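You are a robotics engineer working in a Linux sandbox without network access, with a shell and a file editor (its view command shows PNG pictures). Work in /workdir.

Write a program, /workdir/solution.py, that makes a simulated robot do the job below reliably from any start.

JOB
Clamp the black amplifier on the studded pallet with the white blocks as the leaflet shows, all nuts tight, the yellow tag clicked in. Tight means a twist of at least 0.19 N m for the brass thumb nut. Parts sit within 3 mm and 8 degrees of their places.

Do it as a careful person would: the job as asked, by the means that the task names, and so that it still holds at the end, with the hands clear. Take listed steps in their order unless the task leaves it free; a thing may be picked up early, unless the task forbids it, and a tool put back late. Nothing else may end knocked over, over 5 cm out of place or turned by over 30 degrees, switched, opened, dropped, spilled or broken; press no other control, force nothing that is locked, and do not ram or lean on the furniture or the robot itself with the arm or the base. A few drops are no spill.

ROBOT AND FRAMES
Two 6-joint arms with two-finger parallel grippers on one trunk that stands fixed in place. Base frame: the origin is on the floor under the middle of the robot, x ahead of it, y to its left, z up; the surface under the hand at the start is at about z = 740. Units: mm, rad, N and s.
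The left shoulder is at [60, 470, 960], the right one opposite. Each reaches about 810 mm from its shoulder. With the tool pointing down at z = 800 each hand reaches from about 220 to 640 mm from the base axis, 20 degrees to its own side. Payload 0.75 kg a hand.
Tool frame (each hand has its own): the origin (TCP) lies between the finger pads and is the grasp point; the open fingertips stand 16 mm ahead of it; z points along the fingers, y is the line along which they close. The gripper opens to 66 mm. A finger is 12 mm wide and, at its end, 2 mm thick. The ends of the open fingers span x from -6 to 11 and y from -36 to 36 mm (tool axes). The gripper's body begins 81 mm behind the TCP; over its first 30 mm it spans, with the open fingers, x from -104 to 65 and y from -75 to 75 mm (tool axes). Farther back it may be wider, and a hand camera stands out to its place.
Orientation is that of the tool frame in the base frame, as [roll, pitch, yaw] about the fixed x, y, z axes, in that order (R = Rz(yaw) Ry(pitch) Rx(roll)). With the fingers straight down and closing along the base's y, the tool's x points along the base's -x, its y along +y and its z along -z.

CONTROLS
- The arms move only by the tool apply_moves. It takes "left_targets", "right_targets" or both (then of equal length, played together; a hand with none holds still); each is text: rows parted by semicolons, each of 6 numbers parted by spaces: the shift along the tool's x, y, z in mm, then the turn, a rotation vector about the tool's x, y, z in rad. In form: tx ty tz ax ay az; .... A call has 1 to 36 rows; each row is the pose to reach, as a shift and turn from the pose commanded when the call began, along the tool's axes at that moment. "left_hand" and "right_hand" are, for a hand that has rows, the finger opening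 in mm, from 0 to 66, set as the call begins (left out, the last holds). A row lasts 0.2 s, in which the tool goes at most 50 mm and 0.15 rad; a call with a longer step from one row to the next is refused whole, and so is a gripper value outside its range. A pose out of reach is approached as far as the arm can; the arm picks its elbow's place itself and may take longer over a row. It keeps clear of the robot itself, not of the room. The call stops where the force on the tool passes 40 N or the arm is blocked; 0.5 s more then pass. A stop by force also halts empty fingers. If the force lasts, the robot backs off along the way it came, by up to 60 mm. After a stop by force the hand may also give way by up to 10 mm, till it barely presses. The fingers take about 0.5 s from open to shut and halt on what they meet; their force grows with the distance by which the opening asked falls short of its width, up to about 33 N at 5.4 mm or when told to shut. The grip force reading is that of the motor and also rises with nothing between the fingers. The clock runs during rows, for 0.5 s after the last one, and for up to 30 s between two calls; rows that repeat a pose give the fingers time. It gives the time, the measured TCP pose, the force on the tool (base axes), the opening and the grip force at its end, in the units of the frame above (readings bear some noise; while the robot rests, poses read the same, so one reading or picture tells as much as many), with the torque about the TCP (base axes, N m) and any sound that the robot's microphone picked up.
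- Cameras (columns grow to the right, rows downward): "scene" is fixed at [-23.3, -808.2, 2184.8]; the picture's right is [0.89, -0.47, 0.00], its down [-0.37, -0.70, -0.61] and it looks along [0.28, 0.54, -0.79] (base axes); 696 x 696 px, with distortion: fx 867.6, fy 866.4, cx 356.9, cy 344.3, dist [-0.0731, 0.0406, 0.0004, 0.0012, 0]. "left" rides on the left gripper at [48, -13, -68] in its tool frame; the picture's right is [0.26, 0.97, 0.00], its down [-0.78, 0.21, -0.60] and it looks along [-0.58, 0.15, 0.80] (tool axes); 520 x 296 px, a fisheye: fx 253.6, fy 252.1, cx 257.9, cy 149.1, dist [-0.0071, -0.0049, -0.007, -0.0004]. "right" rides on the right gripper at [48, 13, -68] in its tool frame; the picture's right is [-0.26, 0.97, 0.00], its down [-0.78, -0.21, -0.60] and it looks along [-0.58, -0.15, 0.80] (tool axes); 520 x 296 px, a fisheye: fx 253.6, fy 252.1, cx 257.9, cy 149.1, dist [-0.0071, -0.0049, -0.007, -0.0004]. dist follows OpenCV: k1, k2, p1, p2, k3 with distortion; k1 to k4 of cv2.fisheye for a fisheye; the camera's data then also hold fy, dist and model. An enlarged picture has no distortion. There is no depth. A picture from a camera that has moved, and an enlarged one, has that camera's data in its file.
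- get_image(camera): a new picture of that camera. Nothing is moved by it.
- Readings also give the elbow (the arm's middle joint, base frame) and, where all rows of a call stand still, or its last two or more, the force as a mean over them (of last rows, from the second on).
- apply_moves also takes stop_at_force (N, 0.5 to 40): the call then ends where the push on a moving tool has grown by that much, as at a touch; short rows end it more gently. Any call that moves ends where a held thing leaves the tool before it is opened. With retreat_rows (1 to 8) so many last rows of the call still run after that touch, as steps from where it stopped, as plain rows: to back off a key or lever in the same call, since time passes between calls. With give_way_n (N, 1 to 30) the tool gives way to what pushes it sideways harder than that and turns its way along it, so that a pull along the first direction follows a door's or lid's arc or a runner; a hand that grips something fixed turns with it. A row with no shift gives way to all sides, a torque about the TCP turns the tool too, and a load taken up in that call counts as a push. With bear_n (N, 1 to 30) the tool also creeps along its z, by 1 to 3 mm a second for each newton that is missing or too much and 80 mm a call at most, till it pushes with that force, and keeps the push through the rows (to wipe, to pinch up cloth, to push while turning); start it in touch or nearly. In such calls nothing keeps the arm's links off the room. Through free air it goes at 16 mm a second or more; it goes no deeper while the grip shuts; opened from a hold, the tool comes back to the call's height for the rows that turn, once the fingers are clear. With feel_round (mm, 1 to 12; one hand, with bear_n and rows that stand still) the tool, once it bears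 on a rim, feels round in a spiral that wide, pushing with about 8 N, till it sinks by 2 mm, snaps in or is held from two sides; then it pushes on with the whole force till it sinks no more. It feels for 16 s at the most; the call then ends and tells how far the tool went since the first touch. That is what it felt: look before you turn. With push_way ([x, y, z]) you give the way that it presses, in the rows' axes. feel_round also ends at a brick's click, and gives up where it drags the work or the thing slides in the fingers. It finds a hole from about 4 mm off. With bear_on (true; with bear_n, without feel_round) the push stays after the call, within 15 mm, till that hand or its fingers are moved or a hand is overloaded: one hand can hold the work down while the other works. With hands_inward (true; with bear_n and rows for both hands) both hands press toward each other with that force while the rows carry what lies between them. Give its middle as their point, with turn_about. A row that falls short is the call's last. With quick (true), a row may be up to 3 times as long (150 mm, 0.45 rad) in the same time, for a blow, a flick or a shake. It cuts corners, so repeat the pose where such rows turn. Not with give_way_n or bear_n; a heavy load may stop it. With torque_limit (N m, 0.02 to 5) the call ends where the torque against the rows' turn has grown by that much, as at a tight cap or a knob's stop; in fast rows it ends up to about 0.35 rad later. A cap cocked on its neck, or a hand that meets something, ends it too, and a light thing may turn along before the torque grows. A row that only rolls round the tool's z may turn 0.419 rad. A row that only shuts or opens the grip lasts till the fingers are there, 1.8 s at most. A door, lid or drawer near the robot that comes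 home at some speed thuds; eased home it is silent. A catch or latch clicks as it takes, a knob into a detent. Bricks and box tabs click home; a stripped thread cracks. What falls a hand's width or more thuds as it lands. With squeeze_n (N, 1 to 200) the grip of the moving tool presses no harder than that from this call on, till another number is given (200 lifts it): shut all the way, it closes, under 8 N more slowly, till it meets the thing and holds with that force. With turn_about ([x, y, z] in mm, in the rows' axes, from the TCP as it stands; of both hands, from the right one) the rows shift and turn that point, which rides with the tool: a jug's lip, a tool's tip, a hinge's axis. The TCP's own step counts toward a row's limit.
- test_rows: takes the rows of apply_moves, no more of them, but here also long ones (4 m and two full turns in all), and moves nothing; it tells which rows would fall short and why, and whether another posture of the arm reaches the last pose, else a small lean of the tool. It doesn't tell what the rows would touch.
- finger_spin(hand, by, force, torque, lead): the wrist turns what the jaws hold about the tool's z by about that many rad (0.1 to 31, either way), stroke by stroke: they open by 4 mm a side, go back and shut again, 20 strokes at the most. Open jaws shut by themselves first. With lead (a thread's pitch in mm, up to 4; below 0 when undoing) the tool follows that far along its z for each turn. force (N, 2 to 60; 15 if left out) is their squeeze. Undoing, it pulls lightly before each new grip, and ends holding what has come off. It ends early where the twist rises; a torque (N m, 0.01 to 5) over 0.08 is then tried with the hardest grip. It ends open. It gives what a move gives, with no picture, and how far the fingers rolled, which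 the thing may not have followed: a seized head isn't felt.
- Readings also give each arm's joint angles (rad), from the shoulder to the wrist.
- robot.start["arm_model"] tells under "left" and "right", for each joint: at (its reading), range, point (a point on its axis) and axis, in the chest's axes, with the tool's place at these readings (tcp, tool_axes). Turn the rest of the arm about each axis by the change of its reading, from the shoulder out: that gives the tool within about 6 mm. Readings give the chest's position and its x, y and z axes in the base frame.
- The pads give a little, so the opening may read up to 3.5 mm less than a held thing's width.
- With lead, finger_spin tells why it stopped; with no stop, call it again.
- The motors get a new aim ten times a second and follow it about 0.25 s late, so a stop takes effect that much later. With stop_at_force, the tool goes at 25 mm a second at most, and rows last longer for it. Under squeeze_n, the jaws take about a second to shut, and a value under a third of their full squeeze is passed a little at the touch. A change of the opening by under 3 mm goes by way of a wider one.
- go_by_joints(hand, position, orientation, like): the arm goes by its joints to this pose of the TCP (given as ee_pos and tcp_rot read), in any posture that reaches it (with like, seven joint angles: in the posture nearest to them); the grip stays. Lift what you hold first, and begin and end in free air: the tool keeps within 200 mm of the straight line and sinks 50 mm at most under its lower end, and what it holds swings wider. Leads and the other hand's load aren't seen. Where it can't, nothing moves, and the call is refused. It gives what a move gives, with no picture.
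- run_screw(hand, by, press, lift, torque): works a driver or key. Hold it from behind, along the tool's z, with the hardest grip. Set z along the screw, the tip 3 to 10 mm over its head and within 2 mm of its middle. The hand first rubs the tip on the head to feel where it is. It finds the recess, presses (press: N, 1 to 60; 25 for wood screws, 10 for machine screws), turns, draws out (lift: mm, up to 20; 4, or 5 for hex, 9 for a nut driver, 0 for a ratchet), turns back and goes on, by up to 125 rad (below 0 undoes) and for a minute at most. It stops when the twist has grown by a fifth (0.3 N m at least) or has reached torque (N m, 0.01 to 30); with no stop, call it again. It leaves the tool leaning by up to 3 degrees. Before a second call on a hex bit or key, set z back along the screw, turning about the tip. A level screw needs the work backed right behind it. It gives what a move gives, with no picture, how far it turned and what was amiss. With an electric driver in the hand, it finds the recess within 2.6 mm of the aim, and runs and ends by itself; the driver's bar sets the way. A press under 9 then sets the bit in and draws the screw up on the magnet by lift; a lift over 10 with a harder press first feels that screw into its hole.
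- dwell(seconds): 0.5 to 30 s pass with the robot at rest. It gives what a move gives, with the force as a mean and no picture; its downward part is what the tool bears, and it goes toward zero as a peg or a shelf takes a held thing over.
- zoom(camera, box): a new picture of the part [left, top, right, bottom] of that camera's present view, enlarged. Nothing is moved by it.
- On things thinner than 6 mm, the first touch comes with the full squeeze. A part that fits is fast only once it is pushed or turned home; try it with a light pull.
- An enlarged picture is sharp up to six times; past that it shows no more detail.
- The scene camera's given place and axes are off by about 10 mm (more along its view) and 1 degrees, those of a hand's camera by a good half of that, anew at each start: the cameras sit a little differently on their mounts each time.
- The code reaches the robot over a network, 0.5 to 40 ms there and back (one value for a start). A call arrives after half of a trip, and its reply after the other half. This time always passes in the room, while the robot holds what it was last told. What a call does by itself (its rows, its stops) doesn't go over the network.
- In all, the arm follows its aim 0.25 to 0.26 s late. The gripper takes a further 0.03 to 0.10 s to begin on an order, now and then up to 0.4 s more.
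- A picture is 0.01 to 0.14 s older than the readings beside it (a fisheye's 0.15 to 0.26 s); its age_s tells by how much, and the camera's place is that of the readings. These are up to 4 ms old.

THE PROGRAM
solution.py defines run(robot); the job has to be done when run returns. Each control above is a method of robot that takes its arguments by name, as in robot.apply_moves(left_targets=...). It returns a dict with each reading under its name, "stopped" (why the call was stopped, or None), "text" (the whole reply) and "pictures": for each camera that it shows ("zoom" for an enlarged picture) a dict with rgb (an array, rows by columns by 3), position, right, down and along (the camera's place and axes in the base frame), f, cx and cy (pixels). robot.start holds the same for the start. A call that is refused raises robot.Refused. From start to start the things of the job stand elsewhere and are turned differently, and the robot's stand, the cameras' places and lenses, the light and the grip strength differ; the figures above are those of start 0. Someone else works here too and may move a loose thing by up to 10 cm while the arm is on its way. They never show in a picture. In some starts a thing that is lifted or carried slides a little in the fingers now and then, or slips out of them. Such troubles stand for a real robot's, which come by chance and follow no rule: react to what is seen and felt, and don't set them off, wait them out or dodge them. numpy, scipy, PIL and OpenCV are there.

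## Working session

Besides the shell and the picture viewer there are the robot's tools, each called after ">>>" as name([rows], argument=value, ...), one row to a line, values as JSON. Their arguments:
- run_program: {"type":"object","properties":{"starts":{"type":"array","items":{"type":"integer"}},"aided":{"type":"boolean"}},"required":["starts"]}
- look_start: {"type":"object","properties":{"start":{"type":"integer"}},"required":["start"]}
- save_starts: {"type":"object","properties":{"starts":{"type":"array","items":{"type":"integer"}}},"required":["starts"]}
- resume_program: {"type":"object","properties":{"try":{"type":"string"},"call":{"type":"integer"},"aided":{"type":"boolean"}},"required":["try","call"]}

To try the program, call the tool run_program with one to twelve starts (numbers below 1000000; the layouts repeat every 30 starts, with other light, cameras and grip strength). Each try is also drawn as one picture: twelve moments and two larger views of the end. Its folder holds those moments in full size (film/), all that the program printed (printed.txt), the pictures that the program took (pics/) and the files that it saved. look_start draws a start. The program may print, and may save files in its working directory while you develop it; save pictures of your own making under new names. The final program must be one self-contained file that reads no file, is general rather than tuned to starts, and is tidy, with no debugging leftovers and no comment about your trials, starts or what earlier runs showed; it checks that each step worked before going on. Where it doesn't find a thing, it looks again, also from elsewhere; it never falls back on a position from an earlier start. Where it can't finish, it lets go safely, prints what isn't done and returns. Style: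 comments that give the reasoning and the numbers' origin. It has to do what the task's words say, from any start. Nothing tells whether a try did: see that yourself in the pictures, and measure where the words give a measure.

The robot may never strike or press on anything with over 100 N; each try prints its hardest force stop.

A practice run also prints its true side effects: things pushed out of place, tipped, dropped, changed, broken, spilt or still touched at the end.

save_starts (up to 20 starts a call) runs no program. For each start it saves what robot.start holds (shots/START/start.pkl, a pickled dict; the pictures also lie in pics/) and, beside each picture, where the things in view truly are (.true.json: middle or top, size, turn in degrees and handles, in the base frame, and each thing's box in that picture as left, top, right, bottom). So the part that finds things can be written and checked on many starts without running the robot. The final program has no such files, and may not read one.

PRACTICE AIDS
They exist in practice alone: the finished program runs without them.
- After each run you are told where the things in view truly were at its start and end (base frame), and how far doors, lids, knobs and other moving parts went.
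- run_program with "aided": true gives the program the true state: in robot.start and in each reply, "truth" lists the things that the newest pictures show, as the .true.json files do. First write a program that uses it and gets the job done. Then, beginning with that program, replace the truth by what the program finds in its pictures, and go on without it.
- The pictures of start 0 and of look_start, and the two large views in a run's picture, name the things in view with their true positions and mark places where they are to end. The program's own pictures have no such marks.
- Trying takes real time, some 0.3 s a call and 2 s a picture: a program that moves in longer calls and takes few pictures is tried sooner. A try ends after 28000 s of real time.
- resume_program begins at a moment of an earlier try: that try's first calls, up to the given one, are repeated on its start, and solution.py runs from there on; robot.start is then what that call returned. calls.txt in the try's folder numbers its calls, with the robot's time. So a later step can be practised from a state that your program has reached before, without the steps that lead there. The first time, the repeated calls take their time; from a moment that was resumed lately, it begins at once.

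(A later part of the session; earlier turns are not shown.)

```bash
cd /workdir; cat src/30_arm.py src/35_calibration.py src/40_parts.py
```

```text
# ---------------------------------------------------------------------------
# An arm: its geometry, its hidden errors, and moving it in spite of friction.
# ---------------------------------------------------------------------------

# Link lengths and the elbow's offset angle, from robot.start["arm_model"].
UPPER_ARM, FOREARM, HAND, BEND = 305.86, 300.0, 199.75, 0.196
# The joints' ranges less a margin. The elbow is kept from stretching fully
# and the wrist from lining up with the forearm, where control gets poor.
JOINT_LOW = np.array([-2.9, -1.7, BEND + 0.26, -2.0, 0.25, -2.9])
JOINT_HIGH = np.array([2.9, 1.19, 2.9, 2.0, 2.1, 2.9])
# How far each joint's aim must lead before friction lets it move (measured).
DEAD_BAND = np.array([5, 12, 7, 1, 1, 5]) * 1e-3
# The joints' stiffness in N mm per rad (measured by pressing on the pallet).
STIFFNESS = np.array([165, 165, 110, 16, 16, 15]) * 1e3


class Trouble(Exception):
    """A step didn't go as it should have."""


def forward(shoulder, q):
    base = rot_z(q[0])
    upper, fore = base @ rot_y(q[1] + BEND), base @ rot_y(q[1] + q[2])
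    R = fore @ rot_z(q[3]) @ rot_y(q[4]) @ rot_z(q[5])
    return pose(shoulder + UPPER_ARM * upper[:, 2] + FOREARM * fore[:, 2] + HAND * R[:, 2], R)


def inverse(shoulder, T):
    """The elbow-up joints for one pose or many; out of reach, the elbow comes out straight."""
    x, y, z = np.moveaxis(T[..., :3, 3] - HAND * T[..., :3, 2] - shoulder, -1, 0)
    span, turn, slope = np.sqrt(x * x + y * y + z * z), np.arctan2(y, x), np.arctan2(np.hypot(x, y), z)
    near, far = (np.arccos(np.minimum(1, (a * a + span * span - b * b) / (2 * a * span)))
                 for a, b in ((UPPER_ARM, FOREARM), (FOREARM, UPPER_ARM)))
    c, s, cp, sp = (v[..., None] for v in (np.cos(turn), np.sin(turn), np.cos(slope + far), np.sin(slope + far)))
    out, side, up = c * T[..., 0, :3] + s * T[..., 1, :3], c * T[..., 1, :3] - s * T[..., 0, :3], T[..., 2, :3]
    under, along = cp * out - sp * up, sp * out + cp * up               # the tool's axes, seen by the forearm
    return np.stack([turn, slope - near - BEND, near + far + BEND, np.arctan2(side[..., 2], under[..., 2]),
                     np.arccos(np.clip(along[..., 2], -1, 1)), np.arctan2(along[..., 1], -along[..., 0])], -1)


def pointing(position, heading, lean=0.0, roll=0.0):
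    """A tool that points down, leans towards the heading, and is rolled about its own z."""
    return pose(position, rot_z(heading) @ rot_y(np.pi - lean) @ rot_z(roll))


class Arm:
    """Poses given to and by an arm are true ones: its known errors are taken out."""

    def __init__(self, robot, name):
        self.robot, self.name = robot, name
        self.side = 1 if name == "left" else -1
        self.shoulder = np.array([60.0, 470.0 * self.side, 960.0])
        # Six joint offsets, then the step by which the camera is off its mount.
        self.errors = np.zeros(12)
        self.mount = pose((47.55, -12.6 * self.side, -67.6), Rotation.from_euler(
            "ZXZ", (-90 - 14.83 * self.side, 36.64, 180), degrees=True).as_matrix())
        self.mirror = np.array([-self.side, 1, 1, -self.side, 1, -self.side])
        self.heard = 0                                      # how many snaps there were
        self.read(robot.start)
        self.aim, self.aim_known = self.q.copy(), False
        self.green = None                                   # the table's colour in its camera
        self.load, self.hold = None, None                   # the part it holds, and its pose in the tool

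    def read(self, reply):
        self.reply = reply
        self.q = np.delete(reply[self.name + "_joint angles"], 2) * self.mirror
        self.opening = reply[self.name + "_gripper_width"]
        self.twist = reply[self.name + "_ft_torque"][2]
        return self.listen(reply)

    def listen(self, reply):
        self.heard += "snap" in reply["text"] or "click" in reply["text"]
        return reply

    def tool(self, q=None, errors=None):
        errors = self.errors if errors is None else errors
        return forward(self.shoulder, (self.q if q is None else q) + errors[:6])

    def eye(self, errors=None):
        """The camera's pose in the tool's frame."""
        return self.mount @ motion((self.errors if errors is None else errors)[6:])

    def joints(self, T):
        return wrap(inverse(self.shoulder, T) - self.errors[:6])

    def strain(self, T):
        """How awkward tool poses are: 0 when easy, about 1 when poor, infinite out of reach."""
        q = self.joints(T)
        elbow = q[..., 2] + min(self.errors[2], 0)
        fits = (q > JOINT_LOW).all(-1) & (q < JOINT_HIGH).all(-1) & (elbow > JOINT_LOW[2])
        lean = np.arccos(np.clip(-T[..., 2, 2], -1, 1))
        return np.where(fits, (lean / 0.8) ** 2 + np.maximum(0.75 - elbow, 0) ** 2 * 10
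                        + 0.3 * (q[..., 5] / 2.9) ** 4 + 0.1 * q[..., 3] ** 2, np.inf)

    def reaches(self, T):
        return np.isfinite(self.strain(T))

    def nearest(self, T):
        """T, drawn towards the shoulder as far as it takes to reach it."""
        inward = -rot_z(self.heading(T[:3, 3] - HAND * T[:3, 2]))[:, 0]
        return next((shifted(T, d * inward) for d in range(0, 200, 2) if self.reaches(shifted(T, d * inward))), T)

    def heading(self, point):
        return np.arctan2(point[1] - self.shoulder[1], point[0] - self.shoulder[0])

    def radius(self, point):
        return norm(np.asarray(point)[:2] - self.shoulder[:2])

    def sag(self, q):
        """How far the soft joints hang below their aim (measured; it grows with the reach)."""
        radius = self.radius(forward(self.shoulder, q)[:3, 3])
        return np.array([0, 0.042, 0.016, 0, 0, 0]) * radius * 1e-3

    def play(self, aims, opening=None, **options):
        """Send rows that take the joints' aims through the given values."""
        for first in range(0, len(aims), 36):
            part = aims[first:first + 36]
            back = inv(forward(self.shoulder, self.aim))
            rows = [" ".join(f"{v:.5f}" for v in step_of(back @ forward(self.shoulder, q))) for q in part]
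            arguments = {self.name + "_targets": ";".join(rows), **options}
            if opening is not None:
                arguments[self.name + "_hand"] = float(np.clip(opening, 0, OPEN))
            reply = self.read(self.robot.apply_moves(**arguments))
            self.aim = part[-1]
            log("play", self.name, self.aim, self.q, options, {k: v for k, v in reply.items() if k not in ("pictures", "truth")})
            if reply["stopped"] or "bear_n" in options or "out of reach" in reply["text"]:
                self.lose_aim("torque_limit" in options)
                if reply["stopped"] and not options.keys() & {"bear_n", "torque_limit"}:
                    raise Trouble(f"the {self.name} arm was stopped: {reply['stopped']}")
                break
        return reply

    def lose_aim(self, leans):
        """The robot has changed its aim by itself: to where the joints are, so that the arm
        leans on what it holds, or, after a push, to where it barely presses."""
        self.aim, self.aim_known = self.q - (0 if leans else self.sag(self.q)), False

    def set_aim(self):
        """Rows are relative, so a lost aim is set anew, in free air, by an absolute move."""
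        if not self.aim_known:
            T = forward(self.shoulder, self.aim)
            try:
                self.read(self.robot.go_by_joints(
                    hand=self.name, position=T[:3, 3].tolist(),
                    orientation=Rotation.from_matrix(T[:3, :3]).as_euler("xyz").tolist(),
                    like=np.insert(self.aim * self.mirror, 2, 0).tolist()))
                self.aim_known = True
            except self.robot.Refused:
                pass

    def line(self, start, end, step):
        """Aims along a straight line; the joints lead the turn, so it keeps to their ranges."""
        a, b = forward(self.shoulder, start), forward(self.shoulder, end)
        turn = abs(end - start)
        count = int(max(norm(b[:3, 3] - a[:3, 3]) / step, turn[:5].max() / 0.1,
                        (turn[3:].sum() + turn[0] + abs((end - start)[1:3].sum())) / 0.115)) + 1
        aims = []
        for s in np.arange(1, count) / count:
            between = start + s * (end - start)
            T = pose(a[:3, 3] + s * (b[:3, 3] - a[:3, 3]), forward(self.shoulder, between)[:3, :3])
            q = inverse(self.shoulder, T)
            aims.append(q if q[2] > BEND + 0.1 and abs(q - between).max() < 1 else between)
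        return aims + [end]

    def go(self, *poses, step=32.0, rest=1, **options):
        """Go through the poses. Each joint's aim leads it by what its friction takes."""
        path = [self.q]
        for T in poses:                                     # a corner is given twice, or it would be cut
            path += path[1:][-1:] + self.line(path[-1], self.joints(T), step)
        lead = np.clip(self.aim + self.sag(self.q) - self.q, -0.8 * DEAD_BAND, 0.8 * DEAD_BAND)
        aims = []
        for before, q in zip(path, path[1:]):
            lead = np.clip(lead + 12 * (q - before), -0.8 * DEAD_BAND, 0.8 * DEAD_BAND)
            aims.append(q - self.sag(q) + lead)
        return self.play(self.line(self.aim, aims[0], 48) + aims[1:] + aims[-1:] * rest, **options)

    def miss(self, T):
        """How far the tool is from T, as a step in the base's axes."""
        now = self.tool()
        return np.r_[T[:3, 3] - now[:3, 3], Rotation.from_matrix(T[:3, :3] @ now[:3, :3].T).as_rotvec()]

    def settle(self, T, within=0.8, tries=4):
        """Come to T closely: each joint that is off gets an aim just past its dead band."""
        q = self.joints(T)
        for _ in range(tries):
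            miss = self.miss(T)
            if norm(miss[:2]) < within and abs(miss[2]) < 2 * within and norm(miss[3:]) < 0.012:
                break
            off = q - self.q
            lead = q - self.sag(q) + 0.8 * DEAD_BAND * np.sign(off)
            further = self.aim + 0.7 * off
            aim = np.where(off > 0, np.maximum(lead, further), np.minimum(lead, further))
            aim = np.where(abs(off) > np.array([0.6, 0.6, 0.8, 1.5, 1.5, 3]) * 1e-3, aim, self.aim)
            self.play(self.line(self.aim, aim, 30) + [aim] * 2)

    def relax(self):
        """Take the aim back to where the tool is, so that it won't jump when it is let go."""
        self.go(self.tool())

    def press(self, force):
        """Press down from where the tool is. Aiming lower would also push sideways, as the
        joints differ in stiffness, so each joint leads by what its own torque needs."""
        levers = [forward(self.shoulder, self.q + step)[2, 3] - forward(self.shoulder, self.q)[2, 3]
                  for step in 1e-5 * np.eye(6)]
        return self.play([self.q - self.sag(self.q) - force * np.array(levers) / 1e-5 / STIFFNESS] * 3)

    def roll(self, angle, step=0.4, rest=1, **options):
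        """Turn the wrist's last joint alone to this angle."""
        angles = np.linspace(self.aim[5], angle, int(abs(angle - self.aim[5]) / step) + 2)[1:]
        return self.play([np.r_[self.aim[:5], a] for a in (*angles, *[angle] * rest)], **options)

    def grip(self, opening):
        return self.play([self.aim] * 4, opening)

    def look(self, box=None, masked=True):
        """A picture, or an enlarged part of it, with the fingers masked out."""
        if box is None:
            reply = self.robot.get_image(camera=self.name)
        else:
            reply = self.robot.zoom(camera=self.name, box=box)
        picture = Picture(self.listen(reply)["pictures"][self.name if box is None else "zoom"], self.green)
        log("look", self.name, self.q, self.errors, self.opening, reply["pictures"][self.name if box is None else "zoom"], self.green, reply.get("truth"))
        picture.pose = self.tool() @ self.eye()
        if masked:
            Fingers(self.opening).mask(picture, self.eye())
        return picture


# ---------------------------------------------------------------------------
# Calibration. The hands truly lie up to 6 degrees from where they are read.
# Joint offsets and a misplaced camera explain that, and views of the pallet
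# and of the fingers tell both.
# ---------------------------------------------------------------------------

TABLE = 740.0
PALLET, CLOSE_UP = pallet_shape(), [130, 10, 410, 290]


def solve(residuals, x, rounds=4):
    """Gauss-Newton; gives the solution and its covariance."""
    for _ in range(rounds):
        r = residuals(x)
        J = np.array([residuals(x + step) - r for step in 1e-5 * np.eye(len(x))]).T / 1e-5
        covariance = inv(J.T @ J)
        x = x - covariance @ J.T @ r
    return x, covariance


def whitener(covariance):
    return inv(np.linalg.cholesky(covariance))


class Calibration:
    """The unknowns are both arms' errors and the pallet's x, y, z and yaw."""

    def __init__(self, arms, pallet):
        self.arms, self.views = arms, []
        self.x = self.first = np.r_[np.zeros(24), pallet[:3, 3], yaw_of(pallet)]
        arm = np.r_[np.full(6, 2 * DEG), np.full(3, 3.0), np.full(3, 0.7 * DEG)]
        self.deviation = np.r_[arm, arm, 25, 25, 1.5, 4 * DEG]
        self.covariance = np.diag(self.deviation ** 2)

    def predict(self, x, arm, q):
        """The pallet (or, without joints, the tool) in the frame of the arm's camera."""
        errors = x[:24].reshape(2, 12)[self.arms.index(arm)]
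        if q is None:
            return inv(arm.eye(errors))
        return inv(arm.tool(q, errors) @ arm.eye(errors)) @ flat(*x[24:])

    def residuals(self, x):
        parts = [W @ step_of(back @ self.predict(x, arm, q)) for arm, q, back, W in self.views]
        # A view that fits far worse than it should counts less and less.
        return np.concatenate([(x - self.first) / self.deviation]
                              + [r / (1 + r @ r / 40) ** 0.25 for r in parts])

    def add(self, arm, q, fit, slack):
        self.views.append((arm, q, inv(fit.T), whitener(fit.covariance + carried(inv(fit.T), slack))))
        self.x, self.covariance = solve(self.residuals, self.x)
        for arm, errors in zip(self.arms, self.x[:24].reshape(2, 12)):
            arm.errors = errors

    def doubt(self, arm):
        """Covariance of the pallet's pose as the arm's camera will see it."""
        back = inv(self.predict(self.x, arm, arm.q))
        J = np.array([step_of(back @ self.predict(self.x + step, arm, arm.q))
                      for step in 1e-5 * np.eye(len(self.x))]).T / 1e-5
        return J @ self.covariance @ J.T

    def view_pallet(self, arm):
        picture = arm.look()
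        fit = locate(picture, PALLET, self.predict(self.x, arm, arm.q), 2 * self.doubt(arm) + spread(1.5, 0.4))
        good = fit.share > 0.6 and fit.matched > 60
        if good:
            self.add(arm, arm.q, fit, spread(0.4, 0.1))
        log("calview", arm.name, fit.matched, fit.visible)
        return good

    def view_fingers(self, arm):
        picture = arm.look(CLOSE_UP, masked=False)
        fit = locate(picture, Fingers(arm.opening), inv(arm.mount), carried(arm.mount, spread(3, 1)))
        if fit.share > 0.7:
            self.add(arm, None, fit, spread(0.2, 0.1))
        log("calfinger", arm.name, fit.matched, fit.visible)
        return fit.share > 0.7

    def tour(self, arm):
        """Views from above the pallet in which each joint takes different angles; gives how many were good."""
        before = len(self.views)
        for along, height, turn, lean, roll in ((-150, 220, 0, 0, 0), (-60, 110, 0, 0, 0), (-30, 100, 0, 0, 1.3),
                                                (0, 100, 0, 0, 2.5), (0, 100, 0.9, 0.4, 0), (20, 100, 0, 0.5, 0),
                                                (0, 100, -0.9, 0.4, 0), (0, 100, 0, 0, -2.5), (-30, 100, 0, 0, -1.3),
                                                (-170, 100, 0, 0, 0)):
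            pallet = flat(*self.x[24:])
            heading = arm.heading(pallet[:3, 3])
            for radius in np.arange(arm.radius(pallet[:3, 3]) + along, 200, -10):
                place = arm.shoulder + radius * rot_z(heading)[:, 0]
                T = pointing((*place[:2], TABLE + PLATE + height), heading + turn, lean, roll)
                if arm.reaches(shifted(T, 15 * rot_z(heading)[:, 0])):
                    arm.go(T, rest=2)
                    if along == -60:
                        self.view_fingers(arm)
                    self.view_pallet(arm)
                    break
        return len(self.views) - before


# ---------------------------------------------------------------------------
# The kinds of parts: how each may be held, and where it belongs.
# ---------------------------------------------------------------------------

GREEN, WHITE, BLACK, BLUE, GOLD, GREY = range(1, 7)     # the classes of a pixel's colour
ACROSS_X, ACROSS_Y = rot_z(np.pi / 2), np.eye(3)
TURNS = np.array([flat(0, 0, 0, a) for a in np.arange(24) * np.pi / 12])


def stances(shape, is_round):
    """The poses in which a shape lies still on a level ground, the upright one first:
    on those faces of its hull that have its centre of mass well above them."""
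    ring = [(np.cos(a), np.sin(a)) for a in np.arange(0.5, 24) * np.pi / 12]
    corners = np.array([corner for box in shape.boxes for corner in itertools.product(*box.T)]
                       + [(x + r * c, y + r * s, z) for x, y, r, *ends in shape.cylinders for c, s in ring for z in ends])
    inside = np.random.default_rng(0).uniform(corners.min(0), corners.max(0), (20000, 3))
    centre = inside[shape.distance(inside) < 0].mean(0)
    faces = np.unique(ConvexHull(corners).equations.round(3) + 0.0, axis=0)
    found = [np.eye(4)]
    for *down, offset in faces:
        foot = centre - (centre @ down + offset) * np.array(down)
        if (faces[:, :3] @ foot + faces[:, 3]).max() < 0.05 and not any(
                abs(T[2, 2] + down[2]) < 0.1 if is_round else T[2, :3] @ down < -0.99 for T in found):
            R = Rotation.align_vectors([-UP], [down])[0].as_matrix()
            found.append(pose((0, 0, -offset) - (R @ centre) * (1, 1, 0), R))
    return found


# A way to hold a part: the closing axis, the width there, the middle of the faces that are
# held, how far past that the fingertips go along the part's x, y and z, what the planner is
# charged for a second-best hold, and by how many degrees the jaws are set askew.
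Hold = collections.namedtuple("Hold", "way width middle depth toll skew", defaults=(0, 0))


def or_askew(hold):
    """A part that no square grasp reaches is taken askew, if only to bring it to a better place."""
    return [hold] + [hold._replace(toll=1.5 + abs(skew) / 20, skew=skew) for skew in (-28, -14, 14, 28)]


class Kind:
    """Each hold gives grasps (tool poses in the part's frame) all round its closing axis.

    entry is how far above its seat the part first meets the pin, stud or wall that
    guides it, places are its seats in the pallet's frame, and view is the angle from
    its z (degrees) under which the hand's camera measures it best.
    """

    def __init__(self, name, shape, colour, holds, entry=0.0, places=(), view=35, is_round=False):
        self.name, self.shape, self.colour = name, shape, colour
        self.entry, self.places, self.is_round = entry, places, is_round
        self.spins = TURNS if is_round else TURNS[:1]       # turns that make no difference
        rows = []
        for hold, pitch, flip in itertools.product(holds, np.arange(48) * np.pi / 24, (0, np.pi)):
            R = rot_z(hold.skew * DEG) @ hold.way @ rot_y(pitch) @ rot_z(flip)
            grasp = pose(hold.middle + hold.depth * R[:, 2], R) @ pose((-PAD, 0, -FINGER_TIP))
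            # Held askew by the edges of the 10 mm pads, the part is wider by this much.
            slant = (hold.width + 10 * np.sin(abs(hold.skew) * DEG)) / np.cos(hold.skew * DEG) - hold.width
            hand = moved_balls(grasp, hand_balls(round(hold.width + slant + 10)))
            if (shape.distance(hand[:, :3]) - hand[:, 3]).min() > 1:
                rows.append((grasp, hold.width, slant, hold.toll))
        self.grasps, self.widths, self.slants, self.tolls = map(np.array, zip(*rows))
        # The camera looks at the fingertips from 35 degrees beside the tool's z.
        self.blindness = (np.arccos(self.grasps[:, 2, :3] @ rot_y(-35 * DEG) @ -UP) / DEG - view) ** 2 / 2000
        self.stances = stances(shape, is_round)
        self.points = shape.samples[::1 + len(shape.samples) // 150, :3]
        self.middle = (self.points.min(0) + self.points.max(0)) / 2
        self.radius = norm(self.points - self.middle, axis=1).max()


# The holds with a toll of 1 are for parts that have fallen over.
REST = Kind("blue rest", rest_shape(), BLUE,
            [*or_askew(Hold(ACROSS_X, 32, (0, 0, 6.3), (0, 4, 3.5))), Hold(ACROSS_X, 32, (0, 0, 5), (0, 2, 2), 1),
             *(Hold(ACROSS_Y, 8, (0, y, 14), (2, 0, 2), 0.3) for y in (32, -32))],      # by a cheek
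            PIN_TOP, [flat(68, 0, 0), flat(-68, 0, 0, np.pi)])
AMPLIFIER = Kind("amplifier", amplifier_shape(), BLACK, [Hold(ACROSS_Y, 54, (0, 0, 15), (4, 0, 7))],
                 10.0, [flat(0, 0, REST_SEAT)], view=20)
BLOCK = Kind("white block", block_shape(), WHITE,
             [Hold(ACROSS_X, 42, (0, -7.8, 9.5), (0, 2, 4.5)), *or_askew(Hold(ACROSS_Y, 26, (0, 0, 13.5), (4, 0, 1.5))),
              Hold(ACROSS_X, 42, (0, -4, 9), (0, 2, 2), 1)],
             STUD_TOP, [flat(x, y, 0, np.pi * (y > 0)) @ flat(0, -BLOCK_HOLE, 0) for x, y in STUDS])
# A nut slides onto its stud's plain end till it meets the thread, 7 mm above the block.
NUT = Kind("thumb nut", nut_shape(), GOLD,
           [Hold(ACROSS_Y, 24.5, (0, 0, 24), (2.5, 0, 4)), Hold(ACROSS_Y, 12, (0, 0, 9), (2, 0, 2), 1)],
           7.5, [flat(x, y, STUD_TOP - 7.5) for x, y in STUDS], view=45, is_round=True)
TAG = Kind("yellow tag", tag_shape(), GOLD,
           [Hold(ACROSS_Y, 26, (0, 0, 11.5), (2.5, 0, 2.5)), Hold(ACROSS_Y, 26, (0, 0, 7.5), (2.5, 0, 2), 1)],
           RING_TOP, [flat(*RING, 0)], is_round=True)
STUD = Kind("stud", stud_shape(), GREY, [Hold(ACROSS_Y, 6, (0, 0, 25), (2, 0, 4))], is_round=True)
STEPS = [REST, AMPLIFIER, BLOCK, NUT, TAG]              # in the leaflet's order


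class Part:
    """A loose part has a pose of its own; a fitted one has a place on the pallet."""

    def __init__(self, kind, T, place=None):
        self.kind, self.T, self.place = kind, T, place
        self.done = kind not in (NUT, TAG)                  # these two have to be made fast as well
        self.seated = False                                 # a nut that has been run down to its block

    def middle(self):
        return apply(self.T, self.kind.middle)
```

```bash
cd /workdir; cat src/50_room.py src/55_route.py
```

```text
# ---------------------------------------------------------------------------
# What is where, and which moves keep clear of it.
# ---------------------------------------------------------------------------

# The board that the robot stands behind (its edge was found with test_rows).
BODY = Shape([[(-400, -900, 0), (198, 900, 838)]])


def link_balls(arm, T):
    """The upper arm and the forearm, with the motor near its end, for the tool at T."""
    q = inverse(arm.shoulder, T)
    elbow = arm.shoulder + UPPER_ARM * (rot_z(q[0]) @ rot_y(q[1] + BEND))[:, 2]
    wrist = T[:3, 3] - HAND * T[:3, 2]
    return np.r_[np.c_[np.linspace(arm.shoulder, elbow, 10), np.full(10, 45)],
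                 np.c_[np.linspace(elbow, wrist, 13), [45] * 4 + [32] * 5 + [48] * 3 + [40]]]


class Room:
    """The table, the pallet, the parts and the furniture, as far as they are known."""

    def __init__(self, arms):
        self.arms, self.parts = arms, []
        self.table, self.pallet, self.pallet_lost = TABLE, None, False
        self.front = self.right = self.left = None          # the table's edges
        self.shelf = self.leaflet = None                    # each a shape and its pose
        self.lost_at = None                                 # where a part was last seen

    def set_table(self, front, right, left):
        self.front, self.right, self.left = front, right, left
        # A shelf's post stands against the table's right edge, 230 mm behind its front;
        # the shelf's boards lie well above and well below the table's top.
        self.shelf = (Shape([[(228, -40, -700), (272, 0, 1200)], [(228, -900, 235), (1000, 0, 1200)]]),
                      flat(front, right, self.table))

    def set_leaflet(self, foot):
        """foot lies in the middle of its front edge; it is 420 mm wide and leans back by 35 degrees."""
        self.leaflet = Shape([[(0, -210, -150), (200, 210, 320)]]), foot @ pose(rotation=rot_y(35 * DEG))

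    def furniture(self):
        return [thing for thing in ((BODY, np.eye(4)), self.shelf, self.leaflet) if thing]

    def set_pallet(self, T):
        self.pallet, self.pallet_lost = flat(*T[:2, 3], self.table + PLATE, yaw_of(T)), False
        for part in self.parts:
            if part.place is not None:
                part.T = self.pallet @ part.place

    def on_table(self, point):
        shape, T = self.leaflet
        return (point[0] > self.front and self.right < point[1] < self.left
                and shape.distance(apply(inv(T), point + 30 * UP)) > 0)

    def ground(self, point):
        """The height at which a loose thing lies at this place."""
        x, y, _ = apply(inv(self.pallet), point)
        if self.fitted(AMPLIFIER) and AMPLIFIER.shape.distance((x, y, AMP_TOP - 5)) < 0:
            return self.table + PLATE + REST_SEAT + AMP_TOP
        return self.table + PLATE * (PALLET.distance((x, y, -5)) < 0)

    def laid(self, kind, T, on_ground=True):
        """T, made to lie level in the nearest of the kind's stances, unless it is perched on something."""
        if kind.is_round and abs(T[2, 2]) < 0.9:
            T = T @ flat(0, 0, 0, np.arctan2(T[2, 1], T[2, 0]))
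        stance = max(kind.stances, key=lambda stance: stance[2, :3] @ T[2, :3])
        level, ground = T @ inv(stance), self.ground(apply(T, kind.middle))
        if tilt_of(level) > 6 * DEG or level[2, 3] > ground + 7:
            return T
        return flat(*level[:2, 3], ground if on_ground else level[2, 3], yaw_of(level)) @ stance

    def add(self, part):
        if part:
            self.parts.append(part)

    def drop(self, part):
        self.parts = [other for other in self.parts if other is not part]

    def lose(self, part):
        self.drop(part)
        self.lost_at = part.middle()

    def missing(self):
        """The kinds of which too few are known."""
        known = [part.kind for part in self.parts + [arm.load for arm in self.arms if arm.load]]
        return [kind for kind in STEPS if known.count(kind) < len(kind.places)]

    def free_places(self, kind):
        return [place for place in kind.places
                if all(norm(place[:2, 3] - part.place[:2, 3]) > 10 for part in self.fitted(kind))]

    def loose(self, kind=None):
        return [part for part in self.parts if part.place is None and kind in (None, part.kind)]

    def fitted(self, kind=None):
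        return [part for part in self.parts if part.place is not None and kind in (None, part.kind)]

    def things(self, without=None):
        return [(PALLET, self.pallet)] + [(part.kind.shape, part.T) for part in self.parts if part is not without]

    def gap(self, some, without=None, extra=()):
        """The least room that the balls leave, less the margin that each kind of obstacle needs."""
        points, radii = some[:, :3], some[:, 3]
        height = points[:, 2] - radii - self.table
        gaps = [height.min() + 1]
        gaps += [(shape.distance(apply(inv(T), points)) - radii).min() - 10 for shape, T in self.furniture()]
        low = height < 100                                  # nothing on the table is taller
        for shape, T in self.things(without) + list(extra):
            near = low & (norm(points - T[:3, 3], axis=1) - radii < shape.extent + 20)
            if near.any():
                gaps.append((shape.distance(apply(inv(T), points[near])) - radii[near]).min())
        return min(gaps)

    def arm_gap(self, arm, T, hand, without=None, extra=()):
        """The same for an arm, given its hand's balls. The robot keeps the hand off its
        body by the pose that it reads, so that pose has to be clear too."""
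        read = moved_balls(forward(arm.shoulder, arm.joints(T)), hand)
        return min(self.gap(np.r_[moved_balls(T, hand), link_balls(arm, T)], without, extra),
                   (BODY.distance(read[:, :3]) - read[:, 3]).min() - 4)

    def roomy_opening(self, arm, T, width, part, at, need):
        """The widest opening at which the hand can come to T round the part, lying at at, and go again."""
        for spare in (16, 10):
            opening = min(round(width + spare), OPEN)
            if all(self.arm_gap(arm, U, hand_balls(opening), part, [(part.kind.shape, at)]) > need
                   for U in (T, backed(T, 10), backed(T, 25), backed(T, 50), lifted(T, 15), lifted(T, 40))):
                return opening
        return None

    def free_spots(self, part, keep_free=()):
        """Level places where the part may wait, with room for the fingers round it."""
        radius = part.kind.radius
        grid = itertools.product(np.arange(self.front + radius + 15, 640, 30),
                                 np.arange(self.right + radius + 15, self.left - radius - 15, 30))
        spots = np.array([(x, y, self.table) for x, y in grid])
        spots = spots[PALLET.distance(apply(inv(self.pallet), spots)) > radius + 12]
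        if radius < 45 and not keep_free:
            spots = np.r_[spots, apply(self.pallet, [(x, y, 0) for x in (-108, 108) for y in (-90, -45, 0, 45, 90)]
                                       + [(x, y, 0) for x in (-60, 0, 60) for y in (-85, 85)])]
        posts = [(Shape(cylinders=PALLET.cylinders), self.pallet)]
        for shape, T in posts + self.things(part)[1:] + self.furniture() + list(keep_free):
            spots = spots[shape.distance(apply(inv(T), spots + 5 * UP)) > radius + 12]
        return spots


# ---------------------------------------------------------------------------
# Planning. Many parts lie where only a leaning hand gets at them, or beyond
# the arm that can fit them; those are put down on the way and taken anew.
# ---------------------------------------------------------------------------

Move = collections.namedtuple("Move", "part arm grasp width slant openings target is_last cost")
REGRASP = 1.5           # putting a part down on the way counts as much as this strain


def strains(room, kind, poses):
    """The strain by arm, pose of the part, spin and grasp."""
    spun = poses[:, None] @ kind.spins
    table = np.full((len(room.arms), *spun.shape[:2], len(kind.grasps)), np.inf, np.float32)
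    rise = np.einsum("isj,gjk->isgk", spun[..., 2, :], kind.grasps)    # of the tool's axes, and its height
    # The jaws close level, unless the part is perched, and the hand comes from above.
    askew = abs(rise[..., 1])
    i, s, g = np.nonzero((askew < 0.2 + askew.min((1, 2), keepdims=True).clip(0, 0.4)) & (rise[..., 2] < -0.55))
    hand, floors = np.r_[hand_balls(30)[:12], GRIPPER], (poses[:, 2, :3] @ kind.points.T).min(1) + poses[:, 2, 3]
    is_high = (rise[i, s, g, :3] @ hand[:, :3].T - hand[:, 3]).min(1, initial=99) + rise[i, s, g, 3] > floors[i]
    i, s, g = i[is_high], s[is_high], g[is_high]
    for a, arm in enumerate(room.arms):
        table[a, i, s, g] = arm.strain(spun[i, s] @ kind.grasps[g])
    return table


def cheapest_chain(room, parts, goals, waits, need, barred):
    """The first move of the least awkward way from one of the parts to one of the goals.

    Costs come from the reach alone; clearance is checked only along the cheapest
    way, and a grasp that fails is struck out.
    """
    kind = parts[0].kind
    poses = np.array([part.T for part in parts] + list(goals) + list(waits))
    first, ends = len(parts), len(parts) + len(goals)
    table, openings = strains(room, kind, poses), {}
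    # Fitting needs a steady hand, a good view and a square grasp.
    table[:, first:ends] = 3 * table[:, first:ends] + np.where(kind.slants > 0, np.inf, kind.blindness)
    table += kind.tolls / 2                                 # it counts at both ends of a move
    for a, i, s, g in np.argwhere(np.isfinite(table[:, :first])):
        table[a, i, s, g] += 2 * REGRASP * barred(room.arms[a], parts[i], kind.spins[s] @ kind.grasps[g])
    # A part that waits on the pallet may be in the way there, and is seen less well.
    pause = np.array([REGRASP * (1.5 if room.ground(T[:3, 3]) > room.table else 1) for T in waits])
    used = np.nonzero(np.isfinite(table).any((0, 1, 2)))[0]
    cost = table.min(2)[..., used]
    for _ in range(400 if len(used) else 0):
        to_go = np.full(len(poses), np.inf, np.float32)
        to_go[first:ends] = 0
        for _ in range(4 if len(waits) else 0):
            held = (cost + to_go[:, None]).min(1)
            to_go[ends:] = (cost[:, ends:] + held[:, None]).min((0, 2)) + pause
        held = (cost + to_go[:, None]).min(1)
        total = cost[:, :first] + held[:, None]
        if not np.isfinite(total.min()):
            break
        a, i, g = np.unravel_index(total.argmin(), total.shape)
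        part, chain = parts[i], []
        while True:
            j = (cost[a, :, g] + to_go).argmin()
            chain += [(a, n, table[a, n, :, used[g]].argmin(), used[g]) for n in (i, j)]
            if j < ends:
                break
            i, (a, g) = j, np.unravel_index((cost[:, j] + held).argmin(), held.shape)
        for a, i, s, g in chain:
            if (a, i, s, g) not in openings:
                openings[a, i, s, g] = room.roomy_opening(room.arms[a], poses[i] @ kind.spins[s] @ kind.grasps[g],
                                                          kind.widths[g] + kind.slants[g], part, poses[i], need)
            if openings[a, i, s, g] is None:
                table[a, i, s, g] = np.inf
                cost[a, i] = table[a, i].min(0)[used]
        if all(openings[link] for link in chain):
            (a, _, take, g), (_, j, put, _) = chain[:2]
            return Move(part, room.arms[a], kind.spins[take] @ kind.grasps[g], kind.widths[g], kind.slants[g],
                        [openings[link] for link in chain[:2]], poses[j] @ kind.spins[put] @ inv(kind.spins[take]),
                        j < ends, total.min())
    return None


def lying_at(kind, stances, spots):
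    """Poses of a part at the spots, in the stances and at every twelfth of a turn."""
    return [shifted(turn @ stance, spot) for stance in stances for spot in spots
            for turn in (TURNS[:1] if kind.is_round and abs(stance[2, 2]) > 0.99 else TURNS[::2])]


def plan(room, parts, goals, barred=lambda *_: False):
    """The next move that brings one of the parts (of one kind) towards one of the goals."""
    kind = parts[0].kind
    stances = kind.stances if any(tilt_of(part.T) > 20 * DEG for part in parts) else kind.stances[:1]
    for need in (2.2, 1.0):
        move = cheapest_chain(room, parts, goals, [], need, barred)
        if move is None or move.cost > REGRASP + 0.3:
            spots = room.free_spots(parts[0] if len(parts) == 1 else Part(kind, None))
            # The spots that both arms reach best, on the pallet and off it, and some for either arm.
            far = np.array([[arm.radius(spot) for spot in spots] for arm in room.arms])
            chosen = [np.argsort(far.max(0))[:8], np.argsort(far.max(0) + 50 * (spots[:, 2] - room.table))[:14],
                      *np.argsort(abs(far - 450) + 0.5 * far[::-1], axis=1)[:, :6]]
            # A fallen part has many stances to be tried, so it gets fewer spots.
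            chosen = np.unique(np.concatenate([some[::min(len(stances), 3)] for some in chosen]))
            waits = lying_at(kind, stances, spots[chosen])
            move = cheapest_chain(room, parts, goals, waits, need, barred)
        if move:
            return move
    return None


def raised(arm, T, some, level):
    """T lifted till the balls are above the level, and drawn in if the arm needs that."""
    some = moved_balls(T, some)
    return arm.nearest(lifted(T, max(0, level - (some[:, 2] - some[:, 3]).min())))


def route(room, arm, goal, opening):
    """Poses that lead up, across and down to the goal. A load is carried as low as
    is safe, in case it slips. Where the straight way is barred, the hand goes by
    way of a place in front of the robot and turns there."""
    some = hand_balls(opening) if arm.load is None else np.r_[
        hand_balls(round(arm.opening)), np.pad(apply(arm.hold, arm.load.kind.points), ((0, 0), (0, 1)))]

    def gap(a, b):
        poses = [arm.tool(q) for q in arm.line(arm.joints(a), arm.joints(b), 15)]
        return min(room.arm_gap(arm, T, some) for T in poses)

    start, options = arm.tool(), []
    hub = (330, 130 * arm.side, room.table)
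    turns = [pointing(hub, arm.heading(hub), 0, np.clip(arm.joints(T)[5], -2.8, 2.8)) for T in (start, goal)]
    # A moving tool strays by some 10 mm; at the ends only the room that is there can be asked for.
    first, last = (min(gap(T, T), 12) - 2 for T in (start, goal))
    for via, height in itertools.product(([], turns), (45, 62, 82, 130) if arm.load else (85, 130)):
        poses = [raised(arm, T, some, room.table + height) for T in (start, *via, goal)]
        spare = min(gap(start, poses[0]) - first, gap(poses[-1], goal) - last,
                    *(gap(a, b) - 12 for a, b in zip(poses, poses[1:])))
        options.append((spare, poses + [goal]))
        if spare >= 0:
            break
    spare, poses = max(options, key=lambda option: option[0])
    log("route", arm.name, spare, len(options), poses)
    if spare < -12:
        raise Trouble(f"the {arm.name} hand has no free way")
    return poses
```

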